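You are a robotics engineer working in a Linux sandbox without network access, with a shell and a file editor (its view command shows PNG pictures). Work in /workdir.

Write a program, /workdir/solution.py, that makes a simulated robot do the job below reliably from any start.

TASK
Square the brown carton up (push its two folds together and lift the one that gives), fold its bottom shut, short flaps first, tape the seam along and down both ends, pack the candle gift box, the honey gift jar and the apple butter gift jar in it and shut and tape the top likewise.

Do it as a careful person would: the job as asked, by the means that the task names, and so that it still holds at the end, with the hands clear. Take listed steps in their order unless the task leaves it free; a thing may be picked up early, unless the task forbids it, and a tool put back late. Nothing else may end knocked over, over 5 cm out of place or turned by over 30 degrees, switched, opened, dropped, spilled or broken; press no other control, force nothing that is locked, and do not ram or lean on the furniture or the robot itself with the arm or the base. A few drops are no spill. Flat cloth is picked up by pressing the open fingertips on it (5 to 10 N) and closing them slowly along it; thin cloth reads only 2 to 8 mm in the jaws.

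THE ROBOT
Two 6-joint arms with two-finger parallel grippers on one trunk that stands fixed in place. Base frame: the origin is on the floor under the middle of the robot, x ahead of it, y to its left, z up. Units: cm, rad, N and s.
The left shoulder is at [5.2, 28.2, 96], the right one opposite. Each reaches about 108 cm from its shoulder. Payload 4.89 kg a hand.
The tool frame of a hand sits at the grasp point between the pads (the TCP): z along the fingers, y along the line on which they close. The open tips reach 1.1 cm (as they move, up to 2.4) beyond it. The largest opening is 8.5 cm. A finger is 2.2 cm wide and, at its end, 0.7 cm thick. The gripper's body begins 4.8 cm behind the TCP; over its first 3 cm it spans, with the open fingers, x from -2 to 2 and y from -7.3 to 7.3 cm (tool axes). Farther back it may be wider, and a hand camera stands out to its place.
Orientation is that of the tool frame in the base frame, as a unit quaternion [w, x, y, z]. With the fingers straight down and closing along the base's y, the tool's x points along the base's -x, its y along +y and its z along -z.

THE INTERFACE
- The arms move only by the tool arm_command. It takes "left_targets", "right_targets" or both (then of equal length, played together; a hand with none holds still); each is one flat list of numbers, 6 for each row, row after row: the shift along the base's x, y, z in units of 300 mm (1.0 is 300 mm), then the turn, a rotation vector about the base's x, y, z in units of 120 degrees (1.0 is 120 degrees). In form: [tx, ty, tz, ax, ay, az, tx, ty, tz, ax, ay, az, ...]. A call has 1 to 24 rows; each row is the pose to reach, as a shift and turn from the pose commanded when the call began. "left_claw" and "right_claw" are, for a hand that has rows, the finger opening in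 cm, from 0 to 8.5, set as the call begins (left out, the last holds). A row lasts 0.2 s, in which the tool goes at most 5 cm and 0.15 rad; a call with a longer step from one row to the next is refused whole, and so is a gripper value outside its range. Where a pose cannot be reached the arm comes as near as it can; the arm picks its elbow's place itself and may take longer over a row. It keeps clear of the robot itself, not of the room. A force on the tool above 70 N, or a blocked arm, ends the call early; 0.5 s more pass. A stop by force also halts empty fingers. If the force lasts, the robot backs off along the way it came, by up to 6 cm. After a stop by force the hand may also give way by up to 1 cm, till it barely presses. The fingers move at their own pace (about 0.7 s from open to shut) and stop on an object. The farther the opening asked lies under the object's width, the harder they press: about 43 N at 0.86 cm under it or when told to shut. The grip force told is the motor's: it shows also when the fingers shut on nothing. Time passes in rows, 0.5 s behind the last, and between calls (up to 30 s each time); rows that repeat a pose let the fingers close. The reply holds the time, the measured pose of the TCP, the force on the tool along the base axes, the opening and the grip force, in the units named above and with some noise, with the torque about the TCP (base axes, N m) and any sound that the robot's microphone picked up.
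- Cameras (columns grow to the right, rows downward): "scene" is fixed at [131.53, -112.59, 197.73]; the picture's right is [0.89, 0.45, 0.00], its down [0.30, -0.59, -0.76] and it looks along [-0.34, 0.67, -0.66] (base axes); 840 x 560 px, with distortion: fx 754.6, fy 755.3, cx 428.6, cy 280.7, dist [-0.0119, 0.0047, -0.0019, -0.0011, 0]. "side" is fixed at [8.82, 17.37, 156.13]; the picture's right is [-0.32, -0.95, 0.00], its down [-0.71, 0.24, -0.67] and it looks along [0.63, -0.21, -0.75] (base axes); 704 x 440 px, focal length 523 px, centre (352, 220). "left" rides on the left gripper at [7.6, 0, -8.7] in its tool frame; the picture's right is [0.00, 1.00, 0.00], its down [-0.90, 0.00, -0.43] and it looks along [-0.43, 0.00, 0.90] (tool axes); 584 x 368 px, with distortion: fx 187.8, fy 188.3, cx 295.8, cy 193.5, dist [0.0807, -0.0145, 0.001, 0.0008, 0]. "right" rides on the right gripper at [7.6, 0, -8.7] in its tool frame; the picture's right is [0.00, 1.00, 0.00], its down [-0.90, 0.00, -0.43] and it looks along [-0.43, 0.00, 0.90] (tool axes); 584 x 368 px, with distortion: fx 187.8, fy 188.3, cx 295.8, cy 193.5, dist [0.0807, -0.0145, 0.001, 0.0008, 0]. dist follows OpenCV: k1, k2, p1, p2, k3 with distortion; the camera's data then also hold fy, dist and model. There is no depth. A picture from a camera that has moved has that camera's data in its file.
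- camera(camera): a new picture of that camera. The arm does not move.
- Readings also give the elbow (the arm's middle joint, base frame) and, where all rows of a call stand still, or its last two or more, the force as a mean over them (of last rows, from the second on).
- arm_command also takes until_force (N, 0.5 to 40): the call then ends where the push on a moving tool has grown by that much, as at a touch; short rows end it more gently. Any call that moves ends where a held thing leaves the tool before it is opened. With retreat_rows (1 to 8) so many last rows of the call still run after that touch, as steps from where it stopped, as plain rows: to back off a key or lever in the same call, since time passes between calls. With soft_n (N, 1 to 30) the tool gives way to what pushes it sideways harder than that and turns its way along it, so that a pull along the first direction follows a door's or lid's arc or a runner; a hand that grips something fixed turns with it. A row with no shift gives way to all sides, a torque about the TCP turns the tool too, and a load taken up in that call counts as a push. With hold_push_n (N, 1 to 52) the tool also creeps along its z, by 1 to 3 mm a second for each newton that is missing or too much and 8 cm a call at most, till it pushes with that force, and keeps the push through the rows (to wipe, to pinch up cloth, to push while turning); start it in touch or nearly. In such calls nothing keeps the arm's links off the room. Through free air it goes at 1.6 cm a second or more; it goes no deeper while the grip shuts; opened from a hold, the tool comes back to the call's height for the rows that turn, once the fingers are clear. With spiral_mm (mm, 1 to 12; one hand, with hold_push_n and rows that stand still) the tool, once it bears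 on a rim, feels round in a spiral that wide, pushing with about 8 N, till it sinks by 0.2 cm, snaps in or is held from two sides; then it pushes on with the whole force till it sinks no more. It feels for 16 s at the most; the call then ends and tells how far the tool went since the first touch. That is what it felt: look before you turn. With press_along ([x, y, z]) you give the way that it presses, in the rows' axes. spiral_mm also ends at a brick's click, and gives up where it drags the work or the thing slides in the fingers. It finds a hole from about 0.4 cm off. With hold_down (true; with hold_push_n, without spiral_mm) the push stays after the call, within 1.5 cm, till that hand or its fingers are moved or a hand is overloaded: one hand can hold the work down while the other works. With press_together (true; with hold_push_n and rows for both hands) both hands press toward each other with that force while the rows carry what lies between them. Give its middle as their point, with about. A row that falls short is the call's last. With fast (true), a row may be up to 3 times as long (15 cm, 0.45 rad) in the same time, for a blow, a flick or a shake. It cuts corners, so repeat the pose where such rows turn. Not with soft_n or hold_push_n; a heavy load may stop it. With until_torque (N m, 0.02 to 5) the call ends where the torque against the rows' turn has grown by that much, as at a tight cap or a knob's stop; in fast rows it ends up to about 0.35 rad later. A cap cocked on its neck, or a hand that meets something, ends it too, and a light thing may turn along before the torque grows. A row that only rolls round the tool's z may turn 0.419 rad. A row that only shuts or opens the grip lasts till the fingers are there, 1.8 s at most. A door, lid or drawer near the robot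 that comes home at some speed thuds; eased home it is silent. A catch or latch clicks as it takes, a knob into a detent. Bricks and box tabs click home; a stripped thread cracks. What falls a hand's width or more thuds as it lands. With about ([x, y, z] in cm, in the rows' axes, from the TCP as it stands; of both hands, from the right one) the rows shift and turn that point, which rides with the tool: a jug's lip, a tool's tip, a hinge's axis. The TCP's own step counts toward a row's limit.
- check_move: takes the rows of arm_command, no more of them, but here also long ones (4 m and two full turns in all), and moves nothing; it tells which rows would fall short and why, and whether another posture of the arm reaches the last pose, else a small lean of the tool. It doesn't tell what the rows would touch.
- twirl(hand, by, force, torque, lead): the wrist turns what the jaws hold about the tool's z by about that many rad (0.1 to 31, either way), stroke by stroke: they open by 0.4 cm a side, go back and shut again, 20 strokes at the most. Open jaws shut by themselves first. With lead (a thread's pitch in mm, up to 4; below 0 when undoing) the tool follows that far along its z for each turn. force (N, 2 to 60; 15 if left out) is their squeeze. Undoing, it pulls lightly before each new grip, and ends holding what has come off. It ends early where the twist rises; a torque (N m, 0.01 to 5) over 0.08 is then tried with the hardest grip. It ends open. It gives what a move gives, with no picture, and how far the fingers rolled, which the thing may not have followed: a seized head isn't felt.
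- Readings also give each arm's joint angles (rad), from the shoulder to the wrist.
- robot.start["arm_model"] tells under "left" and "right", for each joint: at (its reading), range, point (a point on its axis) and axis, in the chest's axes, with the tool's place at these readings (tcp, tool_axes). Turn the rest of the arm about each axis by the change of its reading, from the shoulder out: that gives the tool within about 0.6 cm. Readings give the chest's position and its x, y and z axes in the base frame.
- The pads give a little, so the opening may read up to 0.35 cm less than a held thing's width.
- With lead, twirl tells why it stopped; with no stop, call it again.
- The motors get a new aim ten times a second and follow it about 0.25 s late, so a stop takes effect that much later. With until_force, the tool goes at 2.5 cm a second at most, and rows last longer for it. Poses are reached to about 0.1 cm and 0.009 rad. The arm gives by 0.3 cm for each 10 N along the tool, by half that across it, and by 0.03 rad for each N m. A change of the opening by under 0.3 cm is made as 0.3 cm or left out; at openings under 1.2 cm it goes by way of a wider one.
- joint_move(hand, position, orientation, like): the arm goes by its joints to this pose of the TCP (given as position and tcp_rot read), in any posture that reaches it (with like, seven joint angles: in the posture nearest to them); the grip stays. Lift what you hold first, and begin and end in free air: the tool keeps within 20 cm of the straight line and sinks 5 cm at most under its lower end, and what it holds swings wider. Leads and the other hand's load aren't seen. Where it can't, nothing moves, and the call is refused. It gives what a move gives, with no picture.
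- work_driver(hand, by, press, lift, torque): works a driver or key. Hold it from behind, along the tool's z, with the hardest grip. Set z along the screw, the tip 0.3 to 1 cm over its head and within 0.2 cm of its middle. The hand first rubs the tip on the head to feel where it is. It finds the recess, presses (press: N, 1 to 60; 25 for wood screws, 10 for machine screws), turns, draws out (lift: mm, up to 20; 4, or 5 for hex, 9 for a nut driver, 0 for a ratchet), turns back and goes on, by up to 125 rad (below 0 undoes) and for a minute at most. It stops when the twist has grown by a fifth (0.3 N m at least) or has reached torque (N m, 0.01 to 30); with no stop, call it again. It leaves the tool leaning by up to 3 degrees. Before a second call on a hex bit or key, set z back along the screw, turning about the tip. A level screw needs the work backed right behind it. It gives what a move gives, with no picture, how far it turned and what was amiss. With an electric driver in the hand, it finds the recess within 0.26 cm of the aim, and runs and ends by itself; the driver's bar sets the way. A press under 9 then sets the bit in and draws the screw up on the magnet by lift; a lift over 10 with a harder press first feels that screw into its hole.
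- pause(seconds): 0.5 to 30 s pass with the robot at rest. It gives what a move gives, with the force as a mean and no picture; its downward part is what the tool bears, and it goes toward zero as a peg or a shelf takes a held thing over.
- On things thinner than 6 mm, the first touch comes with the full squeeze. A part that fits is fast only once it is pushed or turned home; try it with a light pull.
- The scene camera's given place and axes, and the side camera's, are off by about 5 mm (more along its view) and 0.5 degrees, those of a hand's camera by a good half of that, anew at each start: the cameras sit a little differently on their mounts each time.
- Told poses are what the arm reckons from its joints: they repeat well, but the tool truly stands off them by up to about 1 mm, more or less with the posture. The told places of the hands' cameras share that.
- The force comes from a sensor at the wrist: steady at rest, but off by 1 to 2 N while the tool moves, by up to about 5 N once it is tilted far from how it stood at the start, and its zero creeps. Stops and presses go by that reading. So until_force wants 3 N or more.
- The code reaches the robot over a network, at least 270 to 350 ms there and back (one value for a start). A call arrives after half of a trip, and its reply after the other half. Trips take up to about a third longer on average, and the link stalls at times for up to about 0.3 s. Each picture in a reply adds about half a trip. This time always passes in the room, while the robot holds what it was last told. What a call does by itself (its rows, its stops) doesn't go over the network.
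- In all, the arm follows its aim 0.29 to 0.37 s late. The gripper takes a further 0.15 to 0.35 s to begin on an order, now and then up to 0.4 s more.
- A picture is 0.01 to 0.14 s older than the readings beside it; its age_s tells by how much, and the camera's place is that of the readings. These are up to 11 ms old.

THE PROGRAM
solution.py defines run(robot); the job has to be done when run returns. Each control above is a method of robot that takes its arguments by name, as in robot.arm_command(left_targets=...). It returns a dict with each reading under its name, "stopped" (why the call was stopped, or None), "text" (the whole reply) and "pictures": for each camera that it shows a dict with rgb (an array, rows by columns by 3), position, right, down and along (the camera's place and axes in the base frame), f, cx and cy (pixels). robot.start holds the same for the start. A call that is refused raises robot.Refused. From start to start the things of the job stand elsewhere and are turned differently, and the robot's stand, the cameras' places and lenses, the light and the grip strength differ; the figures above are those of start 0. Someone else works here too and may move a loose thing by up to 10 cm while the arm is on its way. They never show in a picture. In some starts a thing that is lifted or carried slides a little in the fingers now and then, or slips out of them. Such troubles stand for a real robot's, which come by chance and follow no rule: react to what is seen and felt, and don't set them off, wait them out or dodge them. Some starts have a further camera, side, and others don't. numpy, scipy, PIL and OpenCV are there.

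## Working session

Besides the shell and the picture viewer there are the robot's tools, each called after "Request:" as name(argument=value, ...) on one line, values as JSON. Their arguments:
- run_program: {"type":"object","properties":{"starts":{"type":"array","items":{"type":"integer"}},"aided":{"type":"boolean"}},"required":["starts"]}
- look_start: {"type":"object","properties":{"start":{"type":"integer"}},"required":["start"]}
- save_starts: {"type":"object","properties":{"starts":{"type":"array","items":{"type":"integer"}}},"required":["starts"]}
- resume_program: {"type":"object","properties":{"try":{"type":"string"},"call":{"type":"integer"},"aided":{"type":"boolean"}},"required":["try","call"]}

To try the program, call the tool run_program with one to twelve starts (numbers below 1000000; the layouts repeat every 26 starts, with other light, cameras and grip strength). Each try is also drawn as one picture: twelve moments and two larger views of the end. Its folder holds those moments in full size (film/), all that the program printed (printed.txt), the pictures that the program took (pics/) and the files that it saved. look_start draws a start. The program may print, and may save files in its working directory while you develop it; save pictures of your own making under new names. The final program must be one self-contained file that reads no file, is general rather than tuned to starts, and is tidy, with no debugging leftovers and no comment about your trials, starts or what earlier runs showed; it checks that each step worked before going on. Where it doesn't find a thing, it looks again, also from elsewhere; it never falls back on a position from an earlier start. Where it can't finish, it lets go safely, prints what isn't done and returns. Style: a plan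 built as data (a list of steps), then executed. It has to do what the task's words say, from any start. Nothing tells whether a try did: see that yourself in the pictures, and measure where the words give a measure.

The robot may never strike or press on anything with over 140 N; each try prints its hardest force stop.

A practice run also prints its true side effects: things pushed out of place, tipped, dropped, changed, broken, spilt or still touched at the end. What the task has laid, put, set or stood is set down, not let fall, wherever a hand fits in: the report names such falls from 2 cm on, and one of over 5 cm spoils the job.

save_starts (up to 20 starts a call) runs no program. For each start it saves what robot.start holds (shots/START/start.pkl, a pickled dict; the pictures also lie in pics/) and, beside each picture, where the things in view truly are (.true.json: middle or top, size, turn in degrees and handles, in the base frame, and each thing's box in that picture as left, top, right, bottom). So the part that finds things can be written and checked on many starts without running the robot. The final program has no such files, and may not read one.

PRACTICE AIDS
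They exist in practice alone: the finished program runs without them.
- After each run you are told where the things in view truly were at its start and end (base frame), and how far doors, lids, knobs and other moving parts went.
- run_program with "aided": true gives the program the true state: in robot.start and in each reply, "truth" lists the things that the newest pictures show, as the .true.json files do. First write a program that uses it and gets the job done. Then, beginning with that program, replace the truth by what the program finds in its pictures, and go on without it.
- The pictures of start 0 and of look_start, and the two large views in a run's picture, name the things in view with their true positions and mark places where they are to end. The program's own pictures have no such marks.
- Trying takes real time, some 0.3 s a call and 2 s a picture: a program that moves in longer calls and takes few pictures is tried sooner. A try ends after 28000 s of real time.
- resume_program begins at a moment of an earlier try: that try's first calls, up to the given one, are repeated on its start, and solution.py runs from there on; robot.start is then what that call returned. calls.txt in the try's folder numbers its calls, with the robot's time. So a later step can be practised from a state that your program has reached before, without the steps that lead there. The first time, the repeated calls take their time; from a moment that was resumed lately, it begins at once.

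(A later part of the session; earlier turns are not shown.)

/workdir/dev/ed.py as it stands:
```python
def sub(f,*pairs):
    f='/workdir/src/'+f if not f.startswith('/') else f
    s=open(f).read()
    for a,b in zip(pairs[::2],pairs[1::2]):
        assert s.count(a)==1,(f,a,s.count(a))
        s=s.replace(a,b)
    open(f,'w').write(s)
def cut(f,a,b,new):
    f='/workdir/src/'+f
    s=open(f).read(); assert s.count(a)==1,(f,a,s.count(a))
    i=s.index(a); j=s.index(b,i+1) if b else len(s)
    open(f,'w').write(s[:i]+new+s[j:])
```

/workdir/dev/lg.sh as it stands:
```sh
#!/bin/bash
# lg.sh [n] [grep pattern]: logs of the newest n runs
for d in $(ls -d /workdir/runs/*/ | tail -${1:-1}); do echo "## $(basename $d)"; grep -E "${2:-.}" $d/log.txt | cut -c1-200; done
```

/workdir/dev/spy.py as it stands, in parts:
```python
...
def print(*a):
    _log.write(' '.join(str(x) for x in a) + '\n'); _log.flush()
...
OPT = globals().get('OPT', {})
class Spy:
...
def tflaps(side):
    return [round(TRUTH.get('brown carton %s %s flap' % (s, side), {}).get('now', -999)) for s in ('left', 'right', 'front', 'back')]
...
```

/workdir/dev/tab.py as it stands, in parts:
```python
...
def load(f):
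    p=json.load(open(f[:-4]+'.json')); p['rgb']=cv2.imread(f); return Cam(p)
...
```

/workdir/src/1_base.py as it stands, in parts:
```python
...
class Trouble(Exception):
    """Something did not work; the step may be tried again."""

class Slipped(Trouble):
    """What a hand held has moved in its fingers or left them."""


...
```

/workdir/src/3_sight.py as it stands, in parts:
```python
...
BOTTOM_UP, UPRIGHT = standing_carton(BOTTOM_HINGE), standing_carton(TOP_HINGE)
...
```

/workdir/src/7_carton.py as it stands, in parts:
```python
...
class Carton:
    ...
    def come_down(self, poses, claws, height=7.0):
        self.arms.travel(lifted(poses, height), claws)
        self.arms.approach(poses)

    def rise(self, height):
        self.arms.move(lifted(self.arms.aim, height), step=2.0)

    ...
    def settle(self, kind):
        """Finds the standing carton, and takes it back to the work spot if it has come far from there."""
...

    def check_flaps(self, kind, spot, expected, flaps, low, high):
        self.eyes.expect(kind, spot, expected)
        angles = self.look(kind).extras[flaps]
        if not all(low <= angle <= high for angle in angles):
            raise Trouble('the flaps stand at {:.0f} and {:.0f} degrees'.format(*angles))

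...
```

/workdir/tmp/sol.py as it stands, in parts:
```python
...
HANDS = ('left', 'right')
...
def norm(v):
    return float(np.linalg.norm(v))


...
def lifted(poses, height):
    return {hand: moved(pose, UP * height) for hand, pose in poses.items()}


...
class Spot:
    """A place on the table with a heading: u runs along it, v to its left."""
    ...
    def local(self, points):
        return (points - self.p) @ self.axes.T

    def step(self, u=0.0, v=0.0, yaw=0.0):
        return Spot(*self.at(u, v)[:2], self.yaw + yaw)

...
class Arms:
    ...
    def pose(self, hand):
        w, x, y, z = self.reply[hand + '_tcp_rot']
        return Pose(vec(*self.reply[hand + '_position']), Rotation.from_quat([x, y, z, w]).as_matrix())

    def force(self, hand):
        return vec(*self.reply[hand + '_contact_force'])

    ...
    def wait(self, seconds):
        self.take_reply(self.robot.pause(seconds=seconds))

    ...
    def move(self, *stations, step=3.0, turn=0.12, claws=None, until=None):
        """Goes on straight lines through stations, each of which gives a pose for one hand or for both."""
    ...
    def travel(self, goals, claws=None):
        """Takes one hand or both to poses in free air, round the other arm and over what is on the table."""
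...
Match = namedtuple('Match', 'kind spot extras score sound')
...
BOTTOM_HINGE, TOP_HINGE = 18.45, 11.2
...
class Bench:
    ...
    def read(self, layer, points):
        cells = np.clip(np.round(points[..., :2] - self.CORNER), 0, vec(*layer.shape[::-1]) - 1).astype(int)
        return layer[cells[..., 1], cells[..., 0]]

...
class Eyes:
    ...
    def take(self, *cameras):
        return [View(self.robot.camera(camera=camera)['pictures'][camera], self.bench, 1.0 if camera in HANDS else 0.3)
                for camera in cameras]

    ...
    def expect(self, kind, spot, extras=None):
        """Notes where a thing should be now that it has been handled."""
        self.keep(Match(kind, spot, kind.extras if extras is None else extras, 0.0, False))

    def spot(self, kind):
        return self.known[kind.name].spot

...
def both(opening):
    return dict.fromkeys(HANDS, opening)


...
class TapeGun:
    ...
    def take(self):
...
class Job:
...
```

```bash
cd /workdir; dev/lg.sh | sed -n '1,8p;/== tape the bottom/,$p'
```

```text
## 050_start0
== find the things call 0 t 0
   see 10 flat 82.4 -9.5 -45  s0.84 err -0.1 -0.6 0
   see 10 tape g 102.7 -41.5 54  s0.45 
   see 10 candle 64.2 23.0 67  s0.41 err -0.4 0.1 -1
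   see 10 honey  59.6 0.1 0  s0.34 err -0.3 -0.4 0
   see 10 apple  46.4 17.1 0  s0.51 err -0.1 -0.1 0
   seek 10 apple butter gift jar True
== tape the bottom call 123 t 322
   see 126 botup 66.6 -5.7 -43 [73, 64, 59, 50] s0.75 err 0.3 0.1 -0 [87, 87, 53, 53]
   see 128 tape g 102.8 -41.5 54  s0.66 err -0.7 -0.2 1
   see 130 tape g 102.4 -42.0 54  s0.66 err -0.1 -0.2 1
   see 137 botup 67.6 -6.0 -42 [81, 54, 59, 46] s0.78 err -0.6 -0.3 -1 [87, 87, 53, 53]
   !! 184 tape.lay_strip ['heard: snap']
   see 196 botup 67.0 -5.6 -43 [90, 90, 90, 90] s0.74 err 0.1 0.1 1 [90, 90, 90, 90]
== lay the carton on its side call 196 t 485
   see 199 botup 66.9 -5.6 -43 [64, 90, 90, 90] s0.73 err 0.2 0.1 0 [90, 90, 90, 90]
   see 209 lying 67.0 -6.2 -43  s0.53 err 0.3 0.3 0
== stand it on its bottom call 209 t 515
   see 212 lying 66.8 -6.0 -43  s0.54 err 0.5 0.3 0
   see 222 upright 67.3 -6.2 -43 [44, 10, 0, 2] s0.77 err -0.0 -0.1 1 [0, 0, 1, 1]
== spread the long top flaps call 222 t 544
   see 225 upright 67.2 -6.1 -43 [44, 7, 0, 2] s0.77 err 0.1 -0.1 1 [0, 0, 1, 1]
   see 233 upright 66.7 -6.8 -44 [-31, 12, -44, -39] s0.66 err 0.1 -0.1 0 [0, 0, -44, -43]
== pack the candle gift box call 233 t 572
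   see 236 upright 66.7 -6.8 -44 [-31, 12, -44, -39] s0.66 err 0.1 -0.1 0 [0, 0, -44, -43]
   see 240 candle 64.0 28.2 1  s0.50 err -0.3 -0.2 0
== pack the honey gift jar call 251 t 619
   see 255 upright 66.5 -6.8 -44 [-32, 12, -44, -40] s0.66 err 0.2 0.1 0 [0, 0, -44, -43]
   see 259 honey  79.8 24.2 0  s0.68 err 0.0 -0.2 0
== pack the apple butter gift jar call 269 t 670
   see 273 upright 66.5 -6.8 -44 [-32, 15, -44, -39] s0.67 err 0.2 0.1 0 [0, 0, -44, -43]
   see 277 apple  42.1 20.2 0  s0.78 err -0.2 -0.2 0
== fold the short top flaps call 288 t 721
   see 292 upright 66.5 -6.8 -45 [-32, 15, -44, -40] s0.67 err 0.2 0.1 0 [0, 0, -44, -43]
   see 301 upright 66.5 -6.8 -45 [82, 82, -44, -40] s0.63 err 0.2 0.0 1 [83, 81, -44, -43]
== fold the long top flaps call 301 t 769
   see 304 upright 66.5 -6.8 -45 [82, 82, -44, -40] s0.63 err 0.2 0.0 0 [83, 81, -44, -43]
   !! 309 _run_code.fold_long_flaps ['stopped in row 8 (right hand): the force on the tool passed its limit at 78 N (the readings are from after the']
fold the long top flaps: an arm was stopped: stopped in row 8 (right hand): the force on the tool passed its limit at 78 N (the readings are from after the stop); the commanded pose is now the measure
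   see 314 upright 66.6 -6.7 -46 [74, 82, -44, 4] s0.60 err 0.2 0.1 1 [83, 81, 5, 5]
   !! 319 _run_code.fold_long_flaps ['stopped in row 8 (right hand): the force on the tool passed its limit at 80 N (the readings are from after the']
fold the long top flaps: an arm was stopped: stopped in row 8 (right hand): the force on the tool passed its limit at 80 N (the readings are from after the stop); the commanded pose is now the measure
   see 323 upright 66.5 -6.7 -45 [74, 82, -44, 4] s0.60 err 0.3 0.1 0 [83, 81, 5, 5]
   !! 328 _run_code.fold_long_flaps ['stopped in row 8 (right hand): the force on the tool passed its limit at 82 N (the readings are from after the']
fold the long top flaps: an arm was stopped: stopped in row 8 (right hand): the force on the tool passed its limit at 82 N (the readings are from after the stop); the commanded pose is now the measure
Not done: fold the long top flaps; tape the top
```

```bash
cd /workdir; cat > dev/f.sh <<'E'
#!/bin/bash
# f.sh run from to
d=$(ls -d /workdir/runs/${1/last/}*/ | tail -1)
awk -v a=$2 -v b=$3 '$1>=a && $1<=b' $d/forces.txt | sed -e 's/  */ /g' -e 's/\[ /[/g' -e 's/stopped in row/STOP/' -e 's/_run_code\.//' | cut -c1-${4:-150}
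E
chmod +x dev/f.sh; dev/f.sh last 302 312; python3 - <<'E'
import glob,cv2,numpy as np
d='/workdir/runs/050_start0/'
fs=sorted(glob.glob(d+'pics/*.png'),key=lambda f:int(f.split('/')[-1].split('_')[0])); print([f[-13:] for f in fs[-8:]])
ims=[cv2.imread(f) for f in fs[-6:-2]]
cv2.imwrite('/workdir/tmp/a.png',np.vstack([np.hstack(ims[:2]),np.hstack(ims[2:])]))
E
```

```text
302 772 inspect.travel l [-19. -0.1 23.9] F[1 0 0] w8.5 g0 r [18.8 -2.2 24. ] F[1 1 0] w8.5 g0 
305 778 come_down.travel l [0.7 15.4 22. ] F[1 0 0] w6.0 g0 r [-1. -18. 22.] F[2 1 0] w6.0 g0 
306 780 come_down.travel l [0.7 15.5 21.1] F[1 0 0] w6.0 g0 r [-1. -18. 21.1] F[1 0 0] w6.0 g0 
307 784 come_down.approach l [0.7 15.4 14.1] F[1 0 0] w6.0 g0 r [-1. -17.9 14. ] F[2 1 -1] w6.0 g0 
308 790 fold_long_flaps l [0.3 6.8 18.6] F[2 2 0] w6.0 g0 r [-0.5 -9.3 18.5] F[2 -3 -1] w6.0 g0 
309 792 fold_long_flaps l [0.2 6.2 18.3] F[1 3 3] w6.0 g1 r [-0.5 -8.2 18.2] F[1 -8 4] w6.1 g2 STOP 8 (right hand): the force on the tool passed 
310 794 let_go l [0.2 6.1 28.1] F[1 1 -1] w6.0 g0 r [-0.5 -8. 27.9] F[2 0 -1] w6.0 g0 
311 800 inspect.travel l [-19.1 -0.4 23.9] F[1 0 0] w8.5 g0 r [3.3 -5.5 27.7] F[2 0 -1] w8.5 g0 
312 804 inspect.travel l [-19.1 -0.3 23.9] F[0 1 0] w8.5 g0 r [18.9 -2. 23.7] F[1 1 1] w8.5 g0 
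['/347_left.png', '348_right.png', '/350_left.png', '351_right.png', '/361_left.png', '362_right.png', '/371_left.png', '372_right.png']
```

View /workdir/tmp/a.png

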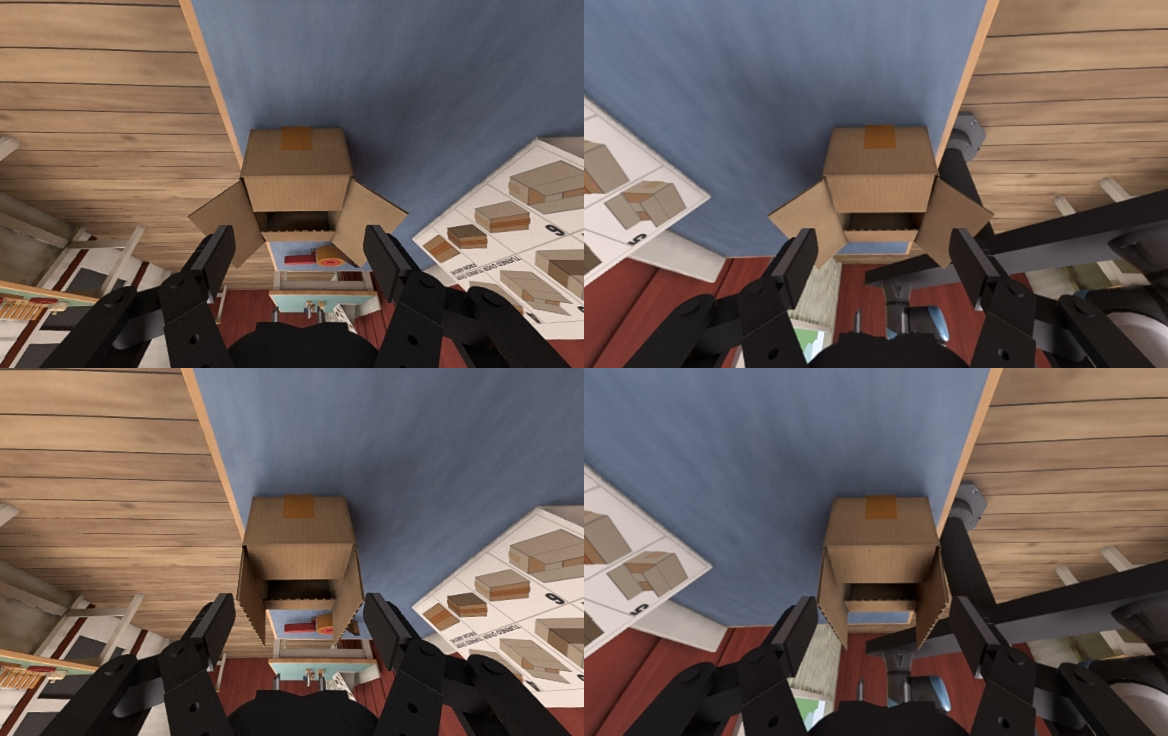

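```bash
cd /workdir; dev/f.sh last 295 298; cat >> dev/spy.py <<'E'
import pickle, glob
def _kinds(): return [k for k in globals().values() if isinstance(k, Kind)]
def _sp(s): return s and (s.p[0], s.p[1], s.yaw)
def _ps(t): return t and Spot(*t)
def dump(j, what):
    ks = _kinds(); p = j.planner
    pickle.dump(dict(what=what, bench={k: v for k, v in j.bench.__dict__.items() if k != 'roofs'}, known={n: ([k is m.kind for k in ks].index(True), _sp(m.spot), m.extras) for n, m in j.eyes.known.items()},
                     plan=(_sp(p.square), _sp(p.work), p.busy), home=_sp(j.gun.home), origin=_sp(getattr(j.gun, 'origin', None)), packed=j.gifts.packed), open('state_%d.pkl' % CLOCK[1], 'wb'))
def restore(j):
    t, c = OPT['resume']; d = pickle.load(open(glob.glob('/workdir/runs/%s_*/state_%d.pkl' % (t, c))[0], 'rb')); ks = _kinds()
    j.bench.__dict__.update(d['bench']); CLOCK[1] = c
    for n, (k, s, e) in d['known'].items(): j.eyes.known[n] = Match(ks[k], _ps(s), e, 0, False)
    j.planner.square, j.planner.work, j.planner.busy = _ps(d['plan'][0]), _ps(d['plan'][1]), d['plan'][2]
    j.gun.home = _ps(d['home']); j.gifts.packed = d['packed']
    if d.get('origin'): j.gun.origin = _ps(d['origin'])
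    return d['what']
_attempt2 = Job.attempt
def attempt2(s, step):
    if OPT.get('resume'):
        if 'what' not in OPT: OPT['what'] = restore(s)
        if step.what != OPT['what']: return True
        del OPT['resume']
        if 'experiment' in globals(): experiment(s); return False
    dump(s, step.what)
    return _attempt2(s, step)
Job.attempt = attempt2
E
cat > dev/b.sh <<'E'
#!/bin/bash
# b.sh ['{opt}' [experiment file]] -> solution.py with spy (dev); b.sh final -> plain
cd /workdir; cat src/[0-9]*.py > tmp/sol.py; cat tmp/sol.py > solution.py
if [ "$1" != final ]; then echo "OPT = ${1:-{\}}" >> solution.py; cat dev/spy.py >> solution.py; fi
if [ -n "$2" ]; then cat dev/$2 >> solution.py; fi
python3 -c "import ast;ast.parse(open('/workdir/solution.py').read())"
E
cat > dev/x1.py <<'E'
def run(robot):
    robot = Spy(robot); j = Job(robot); a = j.arms; spot = j.planner.work = Spot(66.7, -6.8, -44.5)
    poses = partial(short_flap_poses, spot, TOP_HINGE)
    def tell(tag):
        j.eyes.take('scene'); print(tag, tflaps('top'), *[np.round(spot.axes @ a.force(h)) for h in HANDS], *[np.round(spot.local(a.pose(h).p), 1) for h in HANDS])
    a.travel(lifted(poses(60), 10), both(3))
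    for top in (145, 150, 155, 160, 165):
        a.move(*(poses(x) for x in range(60, top + 1, 5)), step=0.8); a.wait(5); tell(top); a.wait(10); tell(top)
        big = max(norm(a.force(h)) for h in HANDS)
        a.move(*(poses(x) for x in range(top - 5, 59, -10)), poses(60), step=1.2); a.wait(5); tell('rest')
        if big > 25: break
    j.eyes.take('left', 'right')
E
dev/b.sh '{}' x1.py
```

```text
295 740 fold_short_flaps l [-6.9 -0.9 13.7] F[3 2 5] w3.0 g0 r [6.7 -1.6 13.6] F[0 0 4] w3.0 g1 
296 743 fold_short_flaps l [-8.1 -0.8 10.7] F[2 0 5] w3.0 g0 r [7.9 -1.6 10.6] F[0 0 4] w3.0 g0 
297 762 fold_short_flaps.wait l [-8.2 -0.8 10.6] F[1 0 5] w3.0 g0 r [7.9 -1.5 10.6] F[0 0 4] w3.0 g0 
298 766 fold_short_flaps l [-7.8 -0.8 26.3] F[0 1 0] w3.0 g0 r [7.6 -1.6 26.3] F[1 1 0] w3.0 g0 
```

Request:
resume_program(try="050_start0", call=301, aided=true)

```text
start 0: the program ran to its end; ended at 938 s after 44 calls; force stops 0; side effects: none; picture: runs/051_start0/film.png
truly, at the start (base frame, cm): brown carton middle [76.7, -4.6, 74.2], turned -45.0 degrees; candle gift box middle [64.0, 22.7, 75.6], turned 66.0 degrees; brown carton inside top [73.2, -8.1, 81.8], turned -45.0 degrees; honey gift jar middle [59.3, -0.3, 77.0], turned 151.0 degrees; apple butter gift jar middle [46.3, 17.0, 77.0], turned 174.0 degrees; brown carton back bottom flap middle [80.7, -21.8, 75.1], turned to 0.0 degrees (shut 90.0, open 0.0); brown carton right bottom flap middle [83.4, -24.0, 74.4], turned to -0.0 degrees (shut 90.0, open 0.0); brown carton front bottom flap middle [70.1, -11.2, 74.2], turned to 0.0 degrees (shut 90.0, open 0.0); brown carton back wall middle [87.3, -15.2, 75.1], turned to 178.0 degrees (shut 90.0, open 0.0); brown carton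 left bottom flap middle [67.9, -8.5, 74.8], turned to 0.0 degrees (shut 90.0, open 0.0); brown carton right wall middle [89.8, -17.7, 74.4], turned to 2.0 degrees (shut 90.0, open 0.0); brown carton left top flap middle [80.6, 4.2, 74.8], turned to 0.0 degrees (shut 90.0, open 0.0); brown carton left wall middle [74.2, -2.1, 74.8], turned to 2.0 degrees (shut 90.0, open 0.0); brown carton front top flap middle [83.4, 2.0, 74.2], turned to 0.0 degrees (shut 90.0, open 0.0); brown carton back top flap middle [94.0, -8.6, 75.1], turned to 0.0 degrees (shut 90.0, open 0.0); brown carton right top flap middle [96.2, -11.3, 74.4], turned to -0.0 degrees (shut 90.0, open 0.0)
truly, at the end (base frame, cm): brown carton middle [72.0, -1.5, 79.7], turned -44.0 degrees; candle gift box middle [70.6, -11.2, 76.3], turned 46.0 degrees; brown carton inside top [66.7, -6.9, 74.8], turned -44.0 degrees; honey gift jar middle [68.4, -4.1, 77.4], turned -143.0 degrees; apple butter gift jar middle [63.8, -8.7, 77.4], turned 60.0 degrees; brown carton right top flap middle [71.9, -12.1, 84.6], turned to 94.3 degrees (shut 90.0, open 0.0); brown carton left top flap middle [61.4, -1.8, 84.6], turned to 94.4 degrees (shut 90.0, open 0.0); brown carton left wall middle [58.7, 0.9, 79.7], turned to 89.9 degrees (shut 90.0, open 0.0); brown carton right wall middle [74.6, -14.8, 79.7], turned to 89.9 degrees (shut 90.0, open 0.0); brown carton front top flap middle [73.9, 0.4, 88.0], turned to -44.3 degrees (shut 90.0, open 0.0); brown carton back top flap middle [59.5, -14.3, 88.1], turned to -42.6 degrees (shut 90.0, open 0.0); brown carton back wall middle [61.3, -12.4, 79.7], turned to 90.1 degrees (shut 90.0, open 0.0); brown carton left bottom flap middle [61.4, -1.8, 74.5], turned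 to 89.7 degrees (shut 90.0, open 0.0); brown carton front bottom flap middle [69.4, -4.2, 74.2], turned to 90.0 degrees (shut 90.0, open 0.0); brown carton back bottom flap middle [64.0, -9.7, 74.2], turned to 90.0 degrees (shut 90.0, open 0.0); red tape gun middle [106.5, -33.5, 76.9], turned 53.0 degrees
truly, parts that move: brown carton back bottom flap turns from 90 (shut) to 0 (open) degrees: 0 at the start, 0 to 90.3 on the way, 90 at the end; brown carton right bottom flap turns from 90 (shut) to 0 (open) degrees: -0 at the start, -0.1 to 140.2 on the way, 89.7 at the end; brown carton front bottom flap turns from 90 (shut) to 0 (open) degrees: 0 at the start, 0 to 90.3 on the way, 90 at the end; brown carton back wall turns from 90 (shut) to 0 (open) degrees: 178 at the start, 46.5 to 178 on the way, 90.1 at the end; brown carton left bottom flap turns from 90 (shut) to 0 (open) degrees: 0 at the start, 0 to 135.4 on the way, 89.7 at the end; brown carton right wall turns from 90 (shut) to 0 (open) degrees: 2 at the start, 2 to 133.5 on the way, 89.9 at the end; brown carton left top flap turns from 90 (shut) to 0 (open) degrees: 0 at the start, 0 to 155.1 on the way, 94.4 at the end; brown carton left wall turns from 90 (shut) to 0 (open) degrees: 2 at the start, 2 to 133.5 on the way, 89.9 at the end
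```

```bash
cd /workdir; dev/lg.sh
```

```text
## 051_start0
145 [139, 136, -44, -43] [1. 1. 4.] [-0.  1.  4.] [-8.2 -0.  10.5] [ 8.   0.  10.5]
145 [139, 136, -44, -43] [1. 1. 4.] [-0.  1.  3.] [-8.2 -0.  10.5] [ 8.   0.  10.5]
rest [84, 83, -44, -43] [1. 0. 0.] [1. 1. 0.] [-7.8 -0.  16.2] [ 7.7  0.  16.3]
150 [144, 142, -44, -43] [ 1. -0.  4.] [-1.  1.  3.] [-8.4 -0.  10.2] [ 8.3  0.  10.2]
150 [144, 142, -44, -43] [ 2. -0.  4.] [-0.  1.  3.] [-8.4 -0.  10.2] [ 8.3  0.  10.2]
rest [87, 86, -44, -43] [ 0.  1. -0.] [1. 1. 0.] [-7.8  0.  16.2] [ 7.7  0.  16.3]
155 [149, 146, -44, -43] [3. 1. 3.] [-2.  2.  2.] [-8.7 -0.  10. ] [8.6 0.  9.9]
155 [149, 146, -44, -43] [2. 1. 3.] [-2.  2.  2.] [-8.7 -0.  10. ] [8.6 0.  9.9]
rest [91, 89, -44, -43] [ 1. -0. -0.] [0. 0. 0.] [-7.7 -0.  16.3] [ 7.7  0.  16.2]
160 [154, 152, -44, -43] [2. 1. 3.] [-2.  2.  2.] [-9.  -0.   9.8] [8.9 0.1 9.7]
160 [154, 152, -44, -43] [2. 1. 3.] [-2.  2.  2.] [-9.  -0.   9.8] [8.9 0.1 9.7]
rest [94, 93, -44, -43] [1. 0. 0.] [1. 1. 0.] [-7.7 -0.  16.3] [ 7.7  0.1 16.2]
165 [155, 155, -44, -43] [13.  1.  6.] [-8. -3.  7.] [-9.  -0.   9.7] [9.1 0.1 9.7]
165 [155, 155, -44, -43] [13.  1.  6.] [-8. -3.  7.] [-9.  -0.   9.7] [9.1 0.1 9.7]
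rest [94, 94, -44, -43] [1. 0. 0.] [ 0.  1. -0.] [-7.7  0.  16.3] [ 7.7  0.1 16.3]
```

```bash
cd /workdir; cd dev; python3 - <<'E'
from ed import *
cut('7_carton.py','    def check_flaps(','\n\n\n' if False else None,'''    def bend(self, poses, angles, seconds, guarded=()):
        """Takes a pair of flaps through angles and holds them at the last. Both hands must feel their flap there."""
        rest = {hand: self.arms.force(hand) for hand in HANDS}
        if guarded and self.arms.move(*map(poses, guarded), step=0.5, until=20):
            self.arms.move(poses(guarded[0]), step=1.0)
            raise Jammed('the flaps catch on something')
        self.arms.move(*map(poses, angles), step=0.7)
        self.arms.wait(seconds)
        if min(norm(self.arms.force(hand) - rest[hand]) for hand in HANDS) < 1.3:
            raise Trouble('a hand has missed its flap')

    def fold_short_flaps(self, kind, hinge):
        """Bends both short flaps far past level and holds them there, so that they stay down."""
        match = self.settle(kind)
        poses = partial(short_flap_poses, match.spot, hinge)
        self.come_down(poses(0, 3), both(3))
        self.bend(poses, range(151, 158, 3), 15, guarded=range(0, 150, 5))
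        self.arms.move(*map(poses, range(150, 59, -10)), lifted(poses(60), 10), step=1.2)
        self.eyes.expect(kind, match.spot, (90, 90, *match.extras[2:]))

    def fold_long_flaps(self, kind, hinge, start):
        """Folds both long flaps down from an angle and holds them, so that one hand can shut them later."""
        spot = self.settle(kind).spot
        poses = partial(long_flap_poses, spot, hinge)
        self.come_down(poses(start, 2.0), both(6))
        try:
            self.bend(poses, range(65, 101, 5), 20, guarded=range(start, 61, 5))
        except Jammed:
            self.rise(10)
            self.fold_short_flaps(kind, hinge)
            raise
        self.arms.move(*map(poses, range(95, 19, -5)), lifted(poses(20, 3), 6), step=1.0)
        self.eyes.expect(kind, spot, (90, 90, 52, 52))

    def spread_flaps(self):
        """Bends the long top flaps outward, to make room for a hand."""
        spot = self.settle(UPRIGHT).spot
        poses = partial(spread_poses, spot)
        self.come_down(poses(0, 1.5), both(3))
        self.bend(poses, range(0, 81, 5), 2)
        self.arms.move(*map(poses, range(75, 19, -5)), lifted(poses(20), 8), step=1.5)
        self.eyes.expect(UPRIGHT, spot, (0, 0, -44, -44))


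''')
sub('1_base.py','class Slipped(','class Jammed(Trouble):\n    """Flaps have caught on something."""\n\n\nclass Slipped(')
E
./b.sh
```

```text
(no output)
```

Request:
run_program(starts=[0,9,13,14], aided=true)

```text
start 0: the program ran to its end; ended at 23 s after 14 calls; force stops 0; side effects: none; picture: runs/052_start0/film.png
truly, at the start (base frame, cm): brown carton middle [76.7, -4.6, 74.2], turned -45.0 degrees; candle gift box middle [64.0, 22.7, 75.6], turned 66.0 degrees; brown carton inside top [73.2, -8.1, 81.8], turned -45.0 degrees; honey gift jar middle [59.3, -0.3, 77.0], turned 151.0 degrees; apple butter gift jar middle [46.3, 17.0, 77.0], turned 174.0 degrees; brown carton back bottom flap middle [80.7, -21.8, 75.1], turned to 0.0 degrees (shut 90.0, open 0.0); brown carton right bottom flap middle [83.4, -24.0, 74.4], turned to -0.0 degrees (shut 90.0, open 0.0); brown carton front bottom flap middle [70.1, -11.2, 74.2], turned to 0.0 degrees (shut 90.0, open 0.0); brown carton back wall middle [87.3, -15.2, 75.1], turned to 178.0 degrees (shut 90.0, open 0.0); brown carton left bottom flap middle [67.9, -8.5, 74.8], turned to 0.0 degrees (shut 90.0, open 0.0); brown carton right wall middle [89.8, -17.7, 74.4], turned to 2.0 degrees (shut 90.0, open 0.0); brown carton left top flap middle [80.6, 4.2, 74.8], turned to 0.0 degrees (shut 90.0, open 0.0); brown carton left wall middle [74.2, -2.1, 74.8], turned to 2.0 degrees (shut 90.0, open 0.0); brown carton front top flap middle [83.4, 2.0, 74.2], turned to 0.0 degrees (shut 90.0, open 0.0); brown carton back top flap middle [94.0, -8.6, 75.1], turned to 0.0 degrees (shut 90.0, open 0.0); brown carton right top flap middle [96.2, -11.3, 74.4], turned to -0.0 degrees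 (shut 90.0, open 0.0)
truly, at the end (base frame, cm): brown carton middle [76.7, -4.6, 74.2], turned -45.0 degrees; candle gift box middle [64.0, 22.7, 75.6], turned 66.0 degrees; brown carton inside top [73.2, -8.1, 81.8], turned -45.0 degrees; honey gift jar middle [59.3, -0.3, 77.0], turned 151.0 degrees; apple butter gift jar middle [46.3, 17.0, 77.0], turned 174.0 degrees
truly, parts that move: brown carton back bottom flap turns from 90 (shut) to 0 (open) degrees: 0 at the start, 0 to 0 on the way, 0 at the end; brown carton right bottom flap turns from 90 (shut) to 0 (open) degrees: -0 at the start, -0 to -0 on the way, -0 at the end; brown carton front bottom flap turns from 90 (shut) to 0 (open) degrees: 0 at the start, 0 to 0 on the way, 0 at the end; brown carton back wall turns from 90 (shut) to 0 (open) degrees: 178 at the start, 178 to 178 on the way, 178 at the end; brown carton left bottom flap turns from 90 (shut) to 0 (open) degrees: 0 at the start, 0 to 0 on the way, 0 at the end; brown carton right wall turns from 90 (shut) to 0 (open) degrees: 2 at the start, 2 to 2 on the way, 2 at the end; brown carton left top flap turns from 90 (shut) to 0 (open) degrees: 0 at the start, 0 to 0 on the way, 0 at the end; brown carton left wall turns from 90 (shut) to 0 (open) degrees: 2 at the start, 2 to 2 on the way, 2 at the end

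start 9: the program ran to its end; ended at 617 s after 262 calls; force stops 0; side effects: none; picture: runs/052_start9/film.png
truly, at the start (base frame, cm): brown carton middle [70.9, -8.2, 74.2], turned -29.0 degrees; candle gift box middle [86.1, 10.3, 75.6], turned -159.0 degrees; brown carton inside top [68.5, -12.6, 81.8], turned -29.0 degrees; honey gift jar middle [64.2, 12.8, 77.0], turned -163.0 degrees; apple butter gift jar middle [54.4, 17.3, 77.0], turned -157.0 degrees; brown carton back bottom flap middle [79.5, -23.6, 75.1], turned to 0.0 degrees (shut 90.0, open 0.0); brown carton front bottom flap middle [66.4, -16.5, 74.2], turned to 0.0 degrees (shut 90.0, open 0.0); brown carton left bottom flap middle [63.5, -14.4, 74.8], turned to 0.0 degrees (shut 90.0, open 0.0); brown carton right bottom flap middle [82.8, -25.0, 74.4], turned to -0.0 degrees (shut 90.0, open 0.0); brown carton left top flap middle [72.1, 1.4, 74.8], turned to 0.0 degrees (shut 90.0, open 0.0); brown carton front top flap middle [75.4, 0.0, 74.2], turned to 0.0 degrees (shut 90.0, open 0.0); brown carton back wall middle [84.0, -15.4, 75.1], turned to 178.0 degrees (shut 90.0, open 0.0); brown carton left wall middle [67.8, -6.5, 74.8], turned to 2.0 degrees (shut 90.0, open 0.0); brown carton right wall middle [87.1, -17.1, 74.4], turned to 2.0 degrees (shut 90.0, open 0.0)
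truly, at the end (base frame, cm): brown carton middle [61.5, -11.5, 87.1], turned -46.0 degrees; candle gift box middle [74.4, 28.0, 75.6], turned 0.0 degrees; brown carton inside top [67.0, -6.1, 92.1], turned -46.0 degrees; honey gift jar middle [82.2, 16.0, 77.0], turned -124.0 degrees; apple butter gift jar middle [56.1, 24.0, 77.0], turned -137.0 degrees; brown carton right bottom flap middle [72.3, -11.5, 92.3], turned to 90.0 degrees (shut 90.0, open 0.0); brown carton back bottom flap middle [70.0, -3.7, 92.7], turned to 90.3 degrees (shut 90.0, open 0.0); brown carton front bottom flap middle [64.3, -8.8, 92.7], turned to 90.3 degrees (shut 90.0, open 0.0); brown carton right wall middle [74.9, -14.3, 87.1], turned to 88.8 degrees (shut 90.0, open 0.0); brown carton back wall middle [72.7, -1.0, 87.1], turned to 91.2 degrees (shut 90.0, open 0.0); brown carton left bottom flap middle [61.9, -1.0, 92.2], turned to 91.7 degrees (shut 90.0, open 0.0); brown carton left wall middle [59.3, 1.8, 87.1], turned to 88.8 degrees (shut 90.0, open 0.0); brown carton right top flap middle [74.9, -14.3, 78.2], turned to 0.2 degrees (shut 90.0, open 0.0); brown carton back top flap middle [72.7, -1.0, 77.8], turned to 1.1 degrees (shut 90.0, open 0.0)
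truly, parts that move: brown carton back bottom flap turns from 90 (shut) to 0 (open) degrees: 0 at the start, 0 to 90.3 on the way, 90.3 at the end; brown carton front bottom flap turns from 90 (shut) to 0 (open) degrees: 0 at the start, 0 to 90.4 on the way, 90.3 at the end; brown carton left bottom flap turns from 90 (shut) to 0 (open) degrees: 0 at the start, 0 to 152.1 on the way, 91.7 at the end; brown carton right bottom flap turns from 90 (shut) to 0 (open) degrees: -0 at the start, -0.1 to 146.9 on the way, 90 at the end; brown carton left top flap turns from 90 (shut) to 0 (open) degrees: 0 at the start, 0 to 1.2 on the way, 1.2 at the end; brown carton front top flap turns from 90 (shut) to 0 (open) degrees: 0 at the start, 0 to 0.8 on the way, 0.2 at the end; brown carton back wall turns from 90 (shut) to 0 (open) degrees: 178 at the start, 46.8 to 178 on the way, 91.2 at the end; brown carton left wall turns from 90 (shut) to 0 (open) degrees: 2 at the start, 2 to 133.2 on the way, 88.8 at the end

start 13: the program ran to its end; ended at 286 s after 120 calls; force stops 0; side effects: none; picture: runs/052_start13/film.png
truly, at the start (base frame, cm): brown carton middle [36.3, -54.7, 74.2], turned -90.0 degrees; candle gift box middle [60.2, -21.0, 75.6], turned -92.0 degrees; brown carton inside top [31.3, -54.7, 81.8], turned -90.0 degrees; honey gift jar middle [47.4, -32.5, 77.0], turned 12.0 degrees; apple butter gift jar middle [38.7, -28.5, 77.0], turned 140.0 degrees; brown carton left top flap middle [45.3, -51.2, 74.8], turned to 0.0 degrees (shut 90.0, open 0.0); brown carton front top flap middle [45.7, -54.8, 74.2], turned to 0.0 degrees (shut 90.0, open 0.0); brown carton back top flap middle [45.6, -69.8, 75.1], turned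 to 0.0 degrees (shut 90.0, open 0.0); brown carton left wall middle [36.3, -51.2, 74.8], turned to 2.0 degrees (shut 90.0, open 0.0); brown carton right top flap middle [45.2, -73.3, 74.4], turned to -0.0 degrees (shut 90.0, open 0.0); brown carton back wall middle [36.2, -69.7, 75.1], turned to 178.0 degrees (shut 90.0, open 0.0); brown carton right wall middle [36.2, -73.3, 74.4], turned to 2.0 degrees (shut 90.0, open 0.0); leaflet middle [87.2, -64.4, 87.3], turned -82.0 degrees; brown carton left bottom flap middle [27.3, -51.2, 74.8], turned to 0.0 degrees (shut 90.0, open 0.0); brown carton front bottom flap middle [26.9, -54.7, 74.2], turned to 0.0 degrees (shut 90.0, open 0.0); brown carton back bottom flap middle [26.9, -69.7, 75.1], turned to 0.0 degrees (shut 90.0, open 0.0)
truly, at the end (base frame, cm): candle gift box middle [70.2, -12.1, 75.6], turned -29.0 degrees; brown carton inside top [34.0, -45.6, 81.8], turned -73.0 degrees; honey gift jar middle [56.1, -4.1, 77.0], turned 33.0 degrees; apple butter gift jar middle [38.1, -2.1, 77.0], turned -121.0 degrees; brown carton right wall middle [42.4, -55.8, 81.8], turned to 82.1 degrees (shut 90.0, open 0.0); brown carton left wall middle [35.8, -34.5, 81.8], turned to 82.1 degrees (shut 90.0, open 0.0); brown carton left bottom flap middle [27.2, -37.1, 81.8], turned to 0.0 degrees (shut 90.0, open 0.0); brown carton right bottom flap middle [33.8, -58.5, 81.8], turned to -0.0 degrees (shut 90.0, open 0.0); brown carton right top flap middle [51.0, -53.2, 81.8], turned to -0.0 degrees (shut 90.0, open 0.0); brown carton left top flap middle [44.4, -31.8, 81.8], turned to 0.0 degrees (shut 90.0, open 0.0); brown carton back wall middle [39.4, -46.1, 89.4], turned to 97.9 degrees (shut 90.0, open 0.0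); brown carton back bottom flap middle [30.4, -48.9, 89.3], turned to 1.6 degrees (shut 90.0, open 0.0); brown carton back top flap middle [48.4, -43.4, 89.4], turned to 0.5 degrees (shut 90.0, open 0.0); brown carton front bottom flap middle [29.8, -46.9, 74.3], turned to 1.2 degrees (shut 90.0, open 0.0); red tape gun middle [47.2, -92.3, 76.9], turned 22.0 degrees; leaflet middle [87.2, -64.4, 87.3], turned -82.0 degrees
truly, parts that move: brown carton left top flap turns from 90 (shut) to 0 (open) degrees: 0 at the start, 0 to 0 on the way, 0 at the end; brown carton front top flap turns from 90 (shut) to 0 (open) degrees: 0 at the start, 0 to 0.4 on the way, 0.4 at the end; brown carton back top flap turns from 90 (shut) to 0 (open) degrees: 0 at the start, 0 to 0.5 on the way, 0.5 at the end; brown carton left wall turns from 90 (shut) to 0 (open) degrees: 2 at the start, 2 to 133 on the way, 82.1 at the end; brown carton right top flap turns from 90 (shut) to 0 (open) degrees: -0 at the start, -0 to -0 on the way, -0 at the end; brown carton back wall turns from 90 (shut) to 0 (open) degrees: 178 at the start, 47 to 178 on the way, 97.9 at the end; brown carton right wall turns from 90 (shut) to 0 (open) degrees: 2 at the start, 2 to 133 on the way, 82.1 at the end; brown carton left bottom flap turns from 90 (shut) to 0 (open) degrees: 0 at the start, 0 to 0 on the way, 0 at the end

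start 14: the program ran to its end; ended at 683 s after 266 calls; force stops 0; side effects: none; picture: runs/052_start14/film.png
truly, at the start (base frame, cm): brown carton middle [75.4, -15.4, 74.2], turned 32.0 degrees; candle gift box middle [68.3, 13.6, 75.6], turned 100.0 degrees; brown carton inside top [78.1, -19.6, 81.8], turned 32.0 degrees; honey gift jar middle [37.7, 12.0, 77.0], turned 108.0 degrees; apple butter gift jar middle [59.9, -4.2, 77.0], turned -141.0 degrees; brown carton left top flap middle [67.6, -9.7, 74.8], turned to 0.0 degrees (shut 90.0, open 0.0); brown carton front top flap middle [70.4, -7.5, 74.2], turned to 0.0 degrees (shut 90.0, open 0.0); brown carton left wall middle [72.4, -17.3, 74.8], turned to 2.0 degrees (shut 90.0, open 0.0); brown carton back top flap middle [83.0, 0.5, 75.1], turned to 0.0 degrees (shut 90.0, open 0.0); brown carton left bottom flap middle [77.3, -24.9, 74.8], turned to 0.0 degrees (shut 90.0, open 0.0); brown carton right top flap middle [86.2, 2.1, 74.4], turned to -0.0 degrees (shut 90.0, open 0.0)
truly, at the end (base frame, cm): brown carton middle [62.1, -11.3, 87.1], turned -42.0 degrees; candle gift box middle [60.4, 26.0, 75.6], turned 180.0 degrees; brown carton inside top [67.3, -5.6, 92.1], turned -42.0 degrees; honey gift jar middle [37.7, 12.0, 77.0], turned 108.0 degrees; apple butter gift jar middle [80.1, 17.9, 77.0], turned -121.0 degrees; brown carton back bottom flap middle [70.6, -2.4, 95.0], turned to 53.3 degrees (shut 90.0, open 0.0); brown carton right bottom flap middle [72.9, -10.6, 92.0], turned to 94.6 degrees (shut 90.0, open 0.0); brown carton front bottom flap middle [64.2, -9.0, 95.0], turned to 53.2 degrees (shut 90.0, open 0.0); brown carton right wall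 middle [75.7, -13.2, 87.1], turned to 88.7 degrees (shut 90.0, open 0.0); brown carton back wall middle [72.7, -0.1, 87.1], turned to 91.3 degrees (shut 90.0, open 0.0); brown carton left bottom flap middle [61.9, -0.8, 92.5], turned to 88.1 degrees (shut 90.0, open 0.0); brown carton left wall middle [59.1, 1.9, 87.1], turned to 88.7 degrees (shut 90.0, open 0.0); brown carton back top flap middle [72.7, -0.1, 77.8], turned to 0.6 degrees (shut 90.0, open 0.0); brown carton front top flap middle [62.1, -11.2, 77.8], turned to 0.9 degrees (shut 90.0, open 0.0)
truly, parts that move: brown carton left top flap turns from 90 (shut) to 0 (open) degrees: 0 at the start, 0 to 0.4 on the way, 0.4 at the end; brown carton front top flap turns from 90 (shut) to 0 (open) degrees: 0 at the start, 0 to 0.9 on the way, 0.9 at the end; brown carton left wall turns from 90 (shut) to 0 (open) degrees: 2 at the start, 2 to 134.1 on the way, 88.7 at the end; brown carton back top flap turns from 90 (shut) to 0 (open) degrees: 0 at the start, 0 to 1.1 on the way, 0.6 at the end; brown carton left bottom flap turns from 90 (shut) to 0 (open) degrees: 0 at the start, 0 to 144.2 on the way, 88.1 at the end; brown carton right top flap turns from 90 (shut) to 0 (open) degrees: -0 at the start, -0.1 to -0 on the way, -0.1 at the end; brown carton front bottom flap turns from 90 (shut) to 0 (open) degrees: 0 at the start, 0 to 90.3 on the way, 53.2 at the end; brown carton back bottom flap turns from 90 (shut) to 0 (open) degrees: 0 at the start, 0 to 90.3 on the way, 53.3 at the end
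```

```bash
cd /workdir; for d in $(ls -d runs/*/ | tail -4); do echo "## $d"; grep -v '^   see' $d/log.txt | grep -v '^==' | cut -c1-200; grep '^==' $d/log.txt | tail -1; done
```

```text
## runs/052_start0/
   square 78 -12 -45 m3.9 work 67 -6 -42 m4.2
clear the way: a pose is out of reach
   !! 12 attempt2.let_go ['right hand out of reach, approached as far as the arm can: row 7 (row 7: joint 3 at its end (1 is at the shoul']
clear the way: a pose is out of reach
   !! 14 attempt2.let_go ['right hand out of reach, approached as far as the arm can: row 1 (row 1: joint 3 at its end (1 is at the shoul']
y", line 1288, in pick
    spot = self.eyes.inspect(lambda match: {hand: moved(self.best_grasp(hand, kind, match.spot), UP * 10)}, kind, tolerance=2.0).spot
           ~~~~~~~~~~~~~~~~~^^^^^^^^^^^^^^^^^^^^^^^^^^^^^^^^^^^^^^^^^^^^^^^^^^^^^^^^^^^^^^^^^^^^^^^^^^^^^^^^^^^^^^^^^^^^^^^^^^^^
  File "solution.py", line 817, in inspect
    self.arms.travel(goals, dict.fromkeys(goals, 8.5))
    ~~~~~~~~~~~~~~~~^^^^^^^^^^^^^^^^^^^^^^^^^^^^^^^^^^
  File "solution.py", line 406, in travel
    raise Trouble('a pose is out of reach')
<run_path>.Trouble: a pose is out of reach

During handling of the above exception, another exception occurred:

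Traceback (most recent call last):
  File "solution.py", line 1641, in run
    try: _run(Spy(robot))
         ~~~~^^^^^^^^^^^^
  File "solution.py", line 1546, in run
    if not job.attempt(step):
           ~~~~~~~~~~~^^^^^^
  File "solution.py", line 1667, in attempt2
    return _attempt2(s, step)
  File "solution.py", line 1632, in attempt
    return _attempt(s, step)
  File "solution.py", line 1538, in attempt
    self.let_go()
    ~~~~~~~~~~~^^
  File "solution.py", line 1527, in let_go
    self.arms.move(lifted(self.arms.aim, 10), step=1.5)
    ~~~~~~~~~~~~~~^^^^^^^^^^^^^^^^^^^^^^^^^^^^^^^^^^^^^
  File "solution.py", line 349, in move
    return self.play(paths, claws, until)
           ~~~~~~~~~^^^^^^^^^^^^^^^^^^^^^
  File "solution.py", line 337, in play
    raise Trouble('a pose was out of reach')
<run_path>.Trouble: a pose was out of reach

== clear the way call 10 t 10
## runs/052_start13/
   square 39 -58 -89 m3.9 work 49 -32 -45 m3.9
clear the way: the apple butter gift jar is no longer between the fingers
   !! 107 turn.carry ['right hand out of reach, approached as far as the arm can: row 9 (row 9: joint 6 at its end (1 is at the shoul']
turn it bottom up: a pose was out of reach
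   !! 109 inspect.travel ['heard: thud']
   !! 119 carry.approach ['left hand out of reach, approached as far as the arm can: row 5 (row 5: the arm would meet the other arm; shor']
turn it bottom up: a pose was out of reach
   !! 120 attempt2.let_go ['left hand out of reach, approached as far as the arm can: row 1 (row 1: the arm would meet the other arm; shor', 'right hand out of reach, approached as far as the arm can:
^^^^^^^^^^^^^^^^^^^^^^^^^^^^^^^
  File "solution.py", line 1189, in carry
    self.arms.approach(poses(0, 3.0))
    ~~~~~~~~~~~~~~~~~~^^^^^^^^^^^^^^^
  File "solution.py", line 362, in approach
    if self.move(*stations, step=0.5, turn=0.04, until=7.0):
       ~~~~~~~~~^^^^^^^^^^^^^^^^^^^^^^^^^^^^^^^^^^^^^^^^^^^
  File "solution.py", line 349, in move
    return self.play(paths, claws, until)
           ~~~~~~~~~^^^^^^^^^^^^^^^^^^^^^
  File "solution.py", line 337, in play
    raise Trouble('a pose was out of reach')
<run_path>.Trouble: a pose was out of reach

During handling of the above exception, another exception occurred:

Traceback (most recent call last):
  File "solution.py", line 1641, in run
    try: _run(Spy(robot))
         ~~~~^^^^^^^^^^^^
  File "solution.py", line 1546, in run
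    if not job.attempt(step):
           ~~~~~~~~~~~^^^^^^
  File "solution.py", line 1667, in attempt2
    return _attempt2(s, step)
  File "solution.py", line 1632, in attempt
    return _attempt(s, step)
  File "solution.py", line 1538, in attempt
    self.let_go()
    ~~~~~~~~~~~^^
  File "solution.py", line 1527, in let_go
    self.arms.move(lifted(self.arms.aim, 10), step=1.5)
    ~~~~~~~~~~~~~~^^^^^^^^^^^^^^^^^^^^^^^^^^^^^^^^^^^^^
  File "solution.py", line 349, in move
    return self.play(paths, claws, until)
           ~~~~~~~~~^^^^^^^^^^^^^^^^^^^^^
  File "solution.py", line 337, in play
    raise Trouble('a pose was out of reach')
<run_path>.Trouble: a pose was out of reach

== turn it bottom up call 98 t 225
## runs/052_start14/
   square 74 -10 -45 m4.6 work 68 -6 -42 m4.1
tape the bottom: the tape gun does not come within reach
tape the bottom: the tape gun is not to be seen as it should be
   !! 266 attempt2.let_go ['right hand out of reach, approached as far as the arm can: row 5 (row 5: joint 3 at its end (1 is at the shoul']
olution.py", line 1534, in attempt
    step.do()
    ~~~~~~~^^
  File "solution.py", line 1481, in tape
    self.take()
    ~~~~~~~~~^^
  File "solution.py", line 1398, in take
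    spot = self.eyes.inspect(lambda match: {'right': overlook('right', match.spot.at(8), 28)}, GUN).spot
           ~~~~~~~~~~~~~~~~~^^^^^^^^^^^^^^^^^^^^^^^^^^^^^^^^^^^^^^^^^^^^^^^^^^^^^^^^^^^^^^^^^^^^^^^
  File "solution.py", line 826, in inspect
    raise Trouble(f'the {kinds[0].name} is not to be seen as it should be')
<run_path>.Trouble: the tape gun is not to be seen as it should be

During handling of the above exception, another exception occurred:

Traceback (most recent call last):
  File "solution.py", line 1641, in run
    try: _run(Spy(robot))
         ~~~~^^^^^^^^^^^^
  File "solution.py", line 1546, in run
    if not job.attempt(step):
           ~~~~~~~~~~~^^^^^^
  File "solution.py", line 1667, in attempt2
    return _attempt2(s, step)
  File "solution.py", line 1632, in attempt
    return _attempt(s, step)
  File "solution.py", line 1538, in attempt
    self.let_go()
    ~~~~~~~~~~~^^
  File "solution.py", line 1527, in let_go
    self.arms.move(lifted(self.arms.aim, 10), step=1.5)
    ~~~~~~~~~~~~~~^^^^^^^^^^^^^^^^^^^^^^^^^^^^^^^^^^^^^
  File "solution.py", line 349, in move
    return self.play(paths, claws, until)
           ~~~~~~~~~^^^^^^^^^^^^^^^^^^^^^
  File "solution.py", line 337, in play
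    raise Trouble('a pose was out of reach')
<run_path>.Trouble: a pose was out of reach

== tape the bottom call 113 t 335
## runs/052_start9/
   square 77 -12 -42 m4.0 work 67 -6 -45 m3.7
   !! 195 tape.lay_strip ['heard: snap']
   !! 199 tape.lay_strip ['heard: thud', 'stopped in row 6 (right hand): the held thing left the tool; the commanded pose is now the measured one']
tape the bottom: the right hand lost what it held
tape the bottom: the tape gun is not to be seen as it should be
   !! 262 attempt2.let_go ['right hand out of reach, approached as far as the arm can: row 7 (row 7: joint 3 at its end (1 is at the shoul']
olution.py", line 1534, in attempt
    step.do()
    ~~~~~~~^^
  File "solution.py", line 1481, in tape
    self.take()
    ~~~~~~~~~^^
  File "solution.py", line 1398, in take
    spot = self.eyes.inspect(lambda match: {'right': overlook('right', match.spot.at(8), 28)}, GUN).spot
           ~~~~~~~~~~~~~~~~~^^^^^^^^^^^^^^^^^^^^^^^^^^^^^^^^^^^^^^^^^^^^^^^^^^^^^^^^^^^^^^^^^^^^^^^
  File "solution.py", line 826, in inspect
    raise Trouble(f'the {kinds[0].name} is not to be seen as it should be')
<run_path>.Trouble: the tape gun is not to be seen as it should be

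During handling of the above exception, another exception occurred:

Traceback (most recent call last):
  File "solution.py", line 1641, in run
    try: _run(Spy(robot))
         ~~~~^^^^^^^^^^^^
  File "solution.py", line 1546, in run
    if not job.attempt(step):
           ~~~~~~~~~~~^^^^^^
  File "solution.py", line 1667, in attempt2
    return _attempt2(s, step)
  File "solution.py", line 1632, in attempt
    return _attempt(s, step)
  File "solution.py", line 1538, in attempt
    self.let_go()
    ~~~~~~~~~~~^^
  File "solution.py", line 1527, in let_go
    self.arms.move(lifted(self.arms.aim, 10), step=1.5)
    ~~~~~~~~~~~~~~^^^^^^^^^^^^^^^^^^^^^^^^^^^^^^^^^^^^^
  File "solution.py", line 349, in move
    return self.play(paths, claws, until)
           ~~~~~~~~~^^^^^^^^^^^^^^^^^^^^^
  File "solution.py", line 337, in play
    raise Trouble('a pose was out of reach')
<run_path>.Trouble: a pose was out of reach

== tape the bottom call 121 t 329
```

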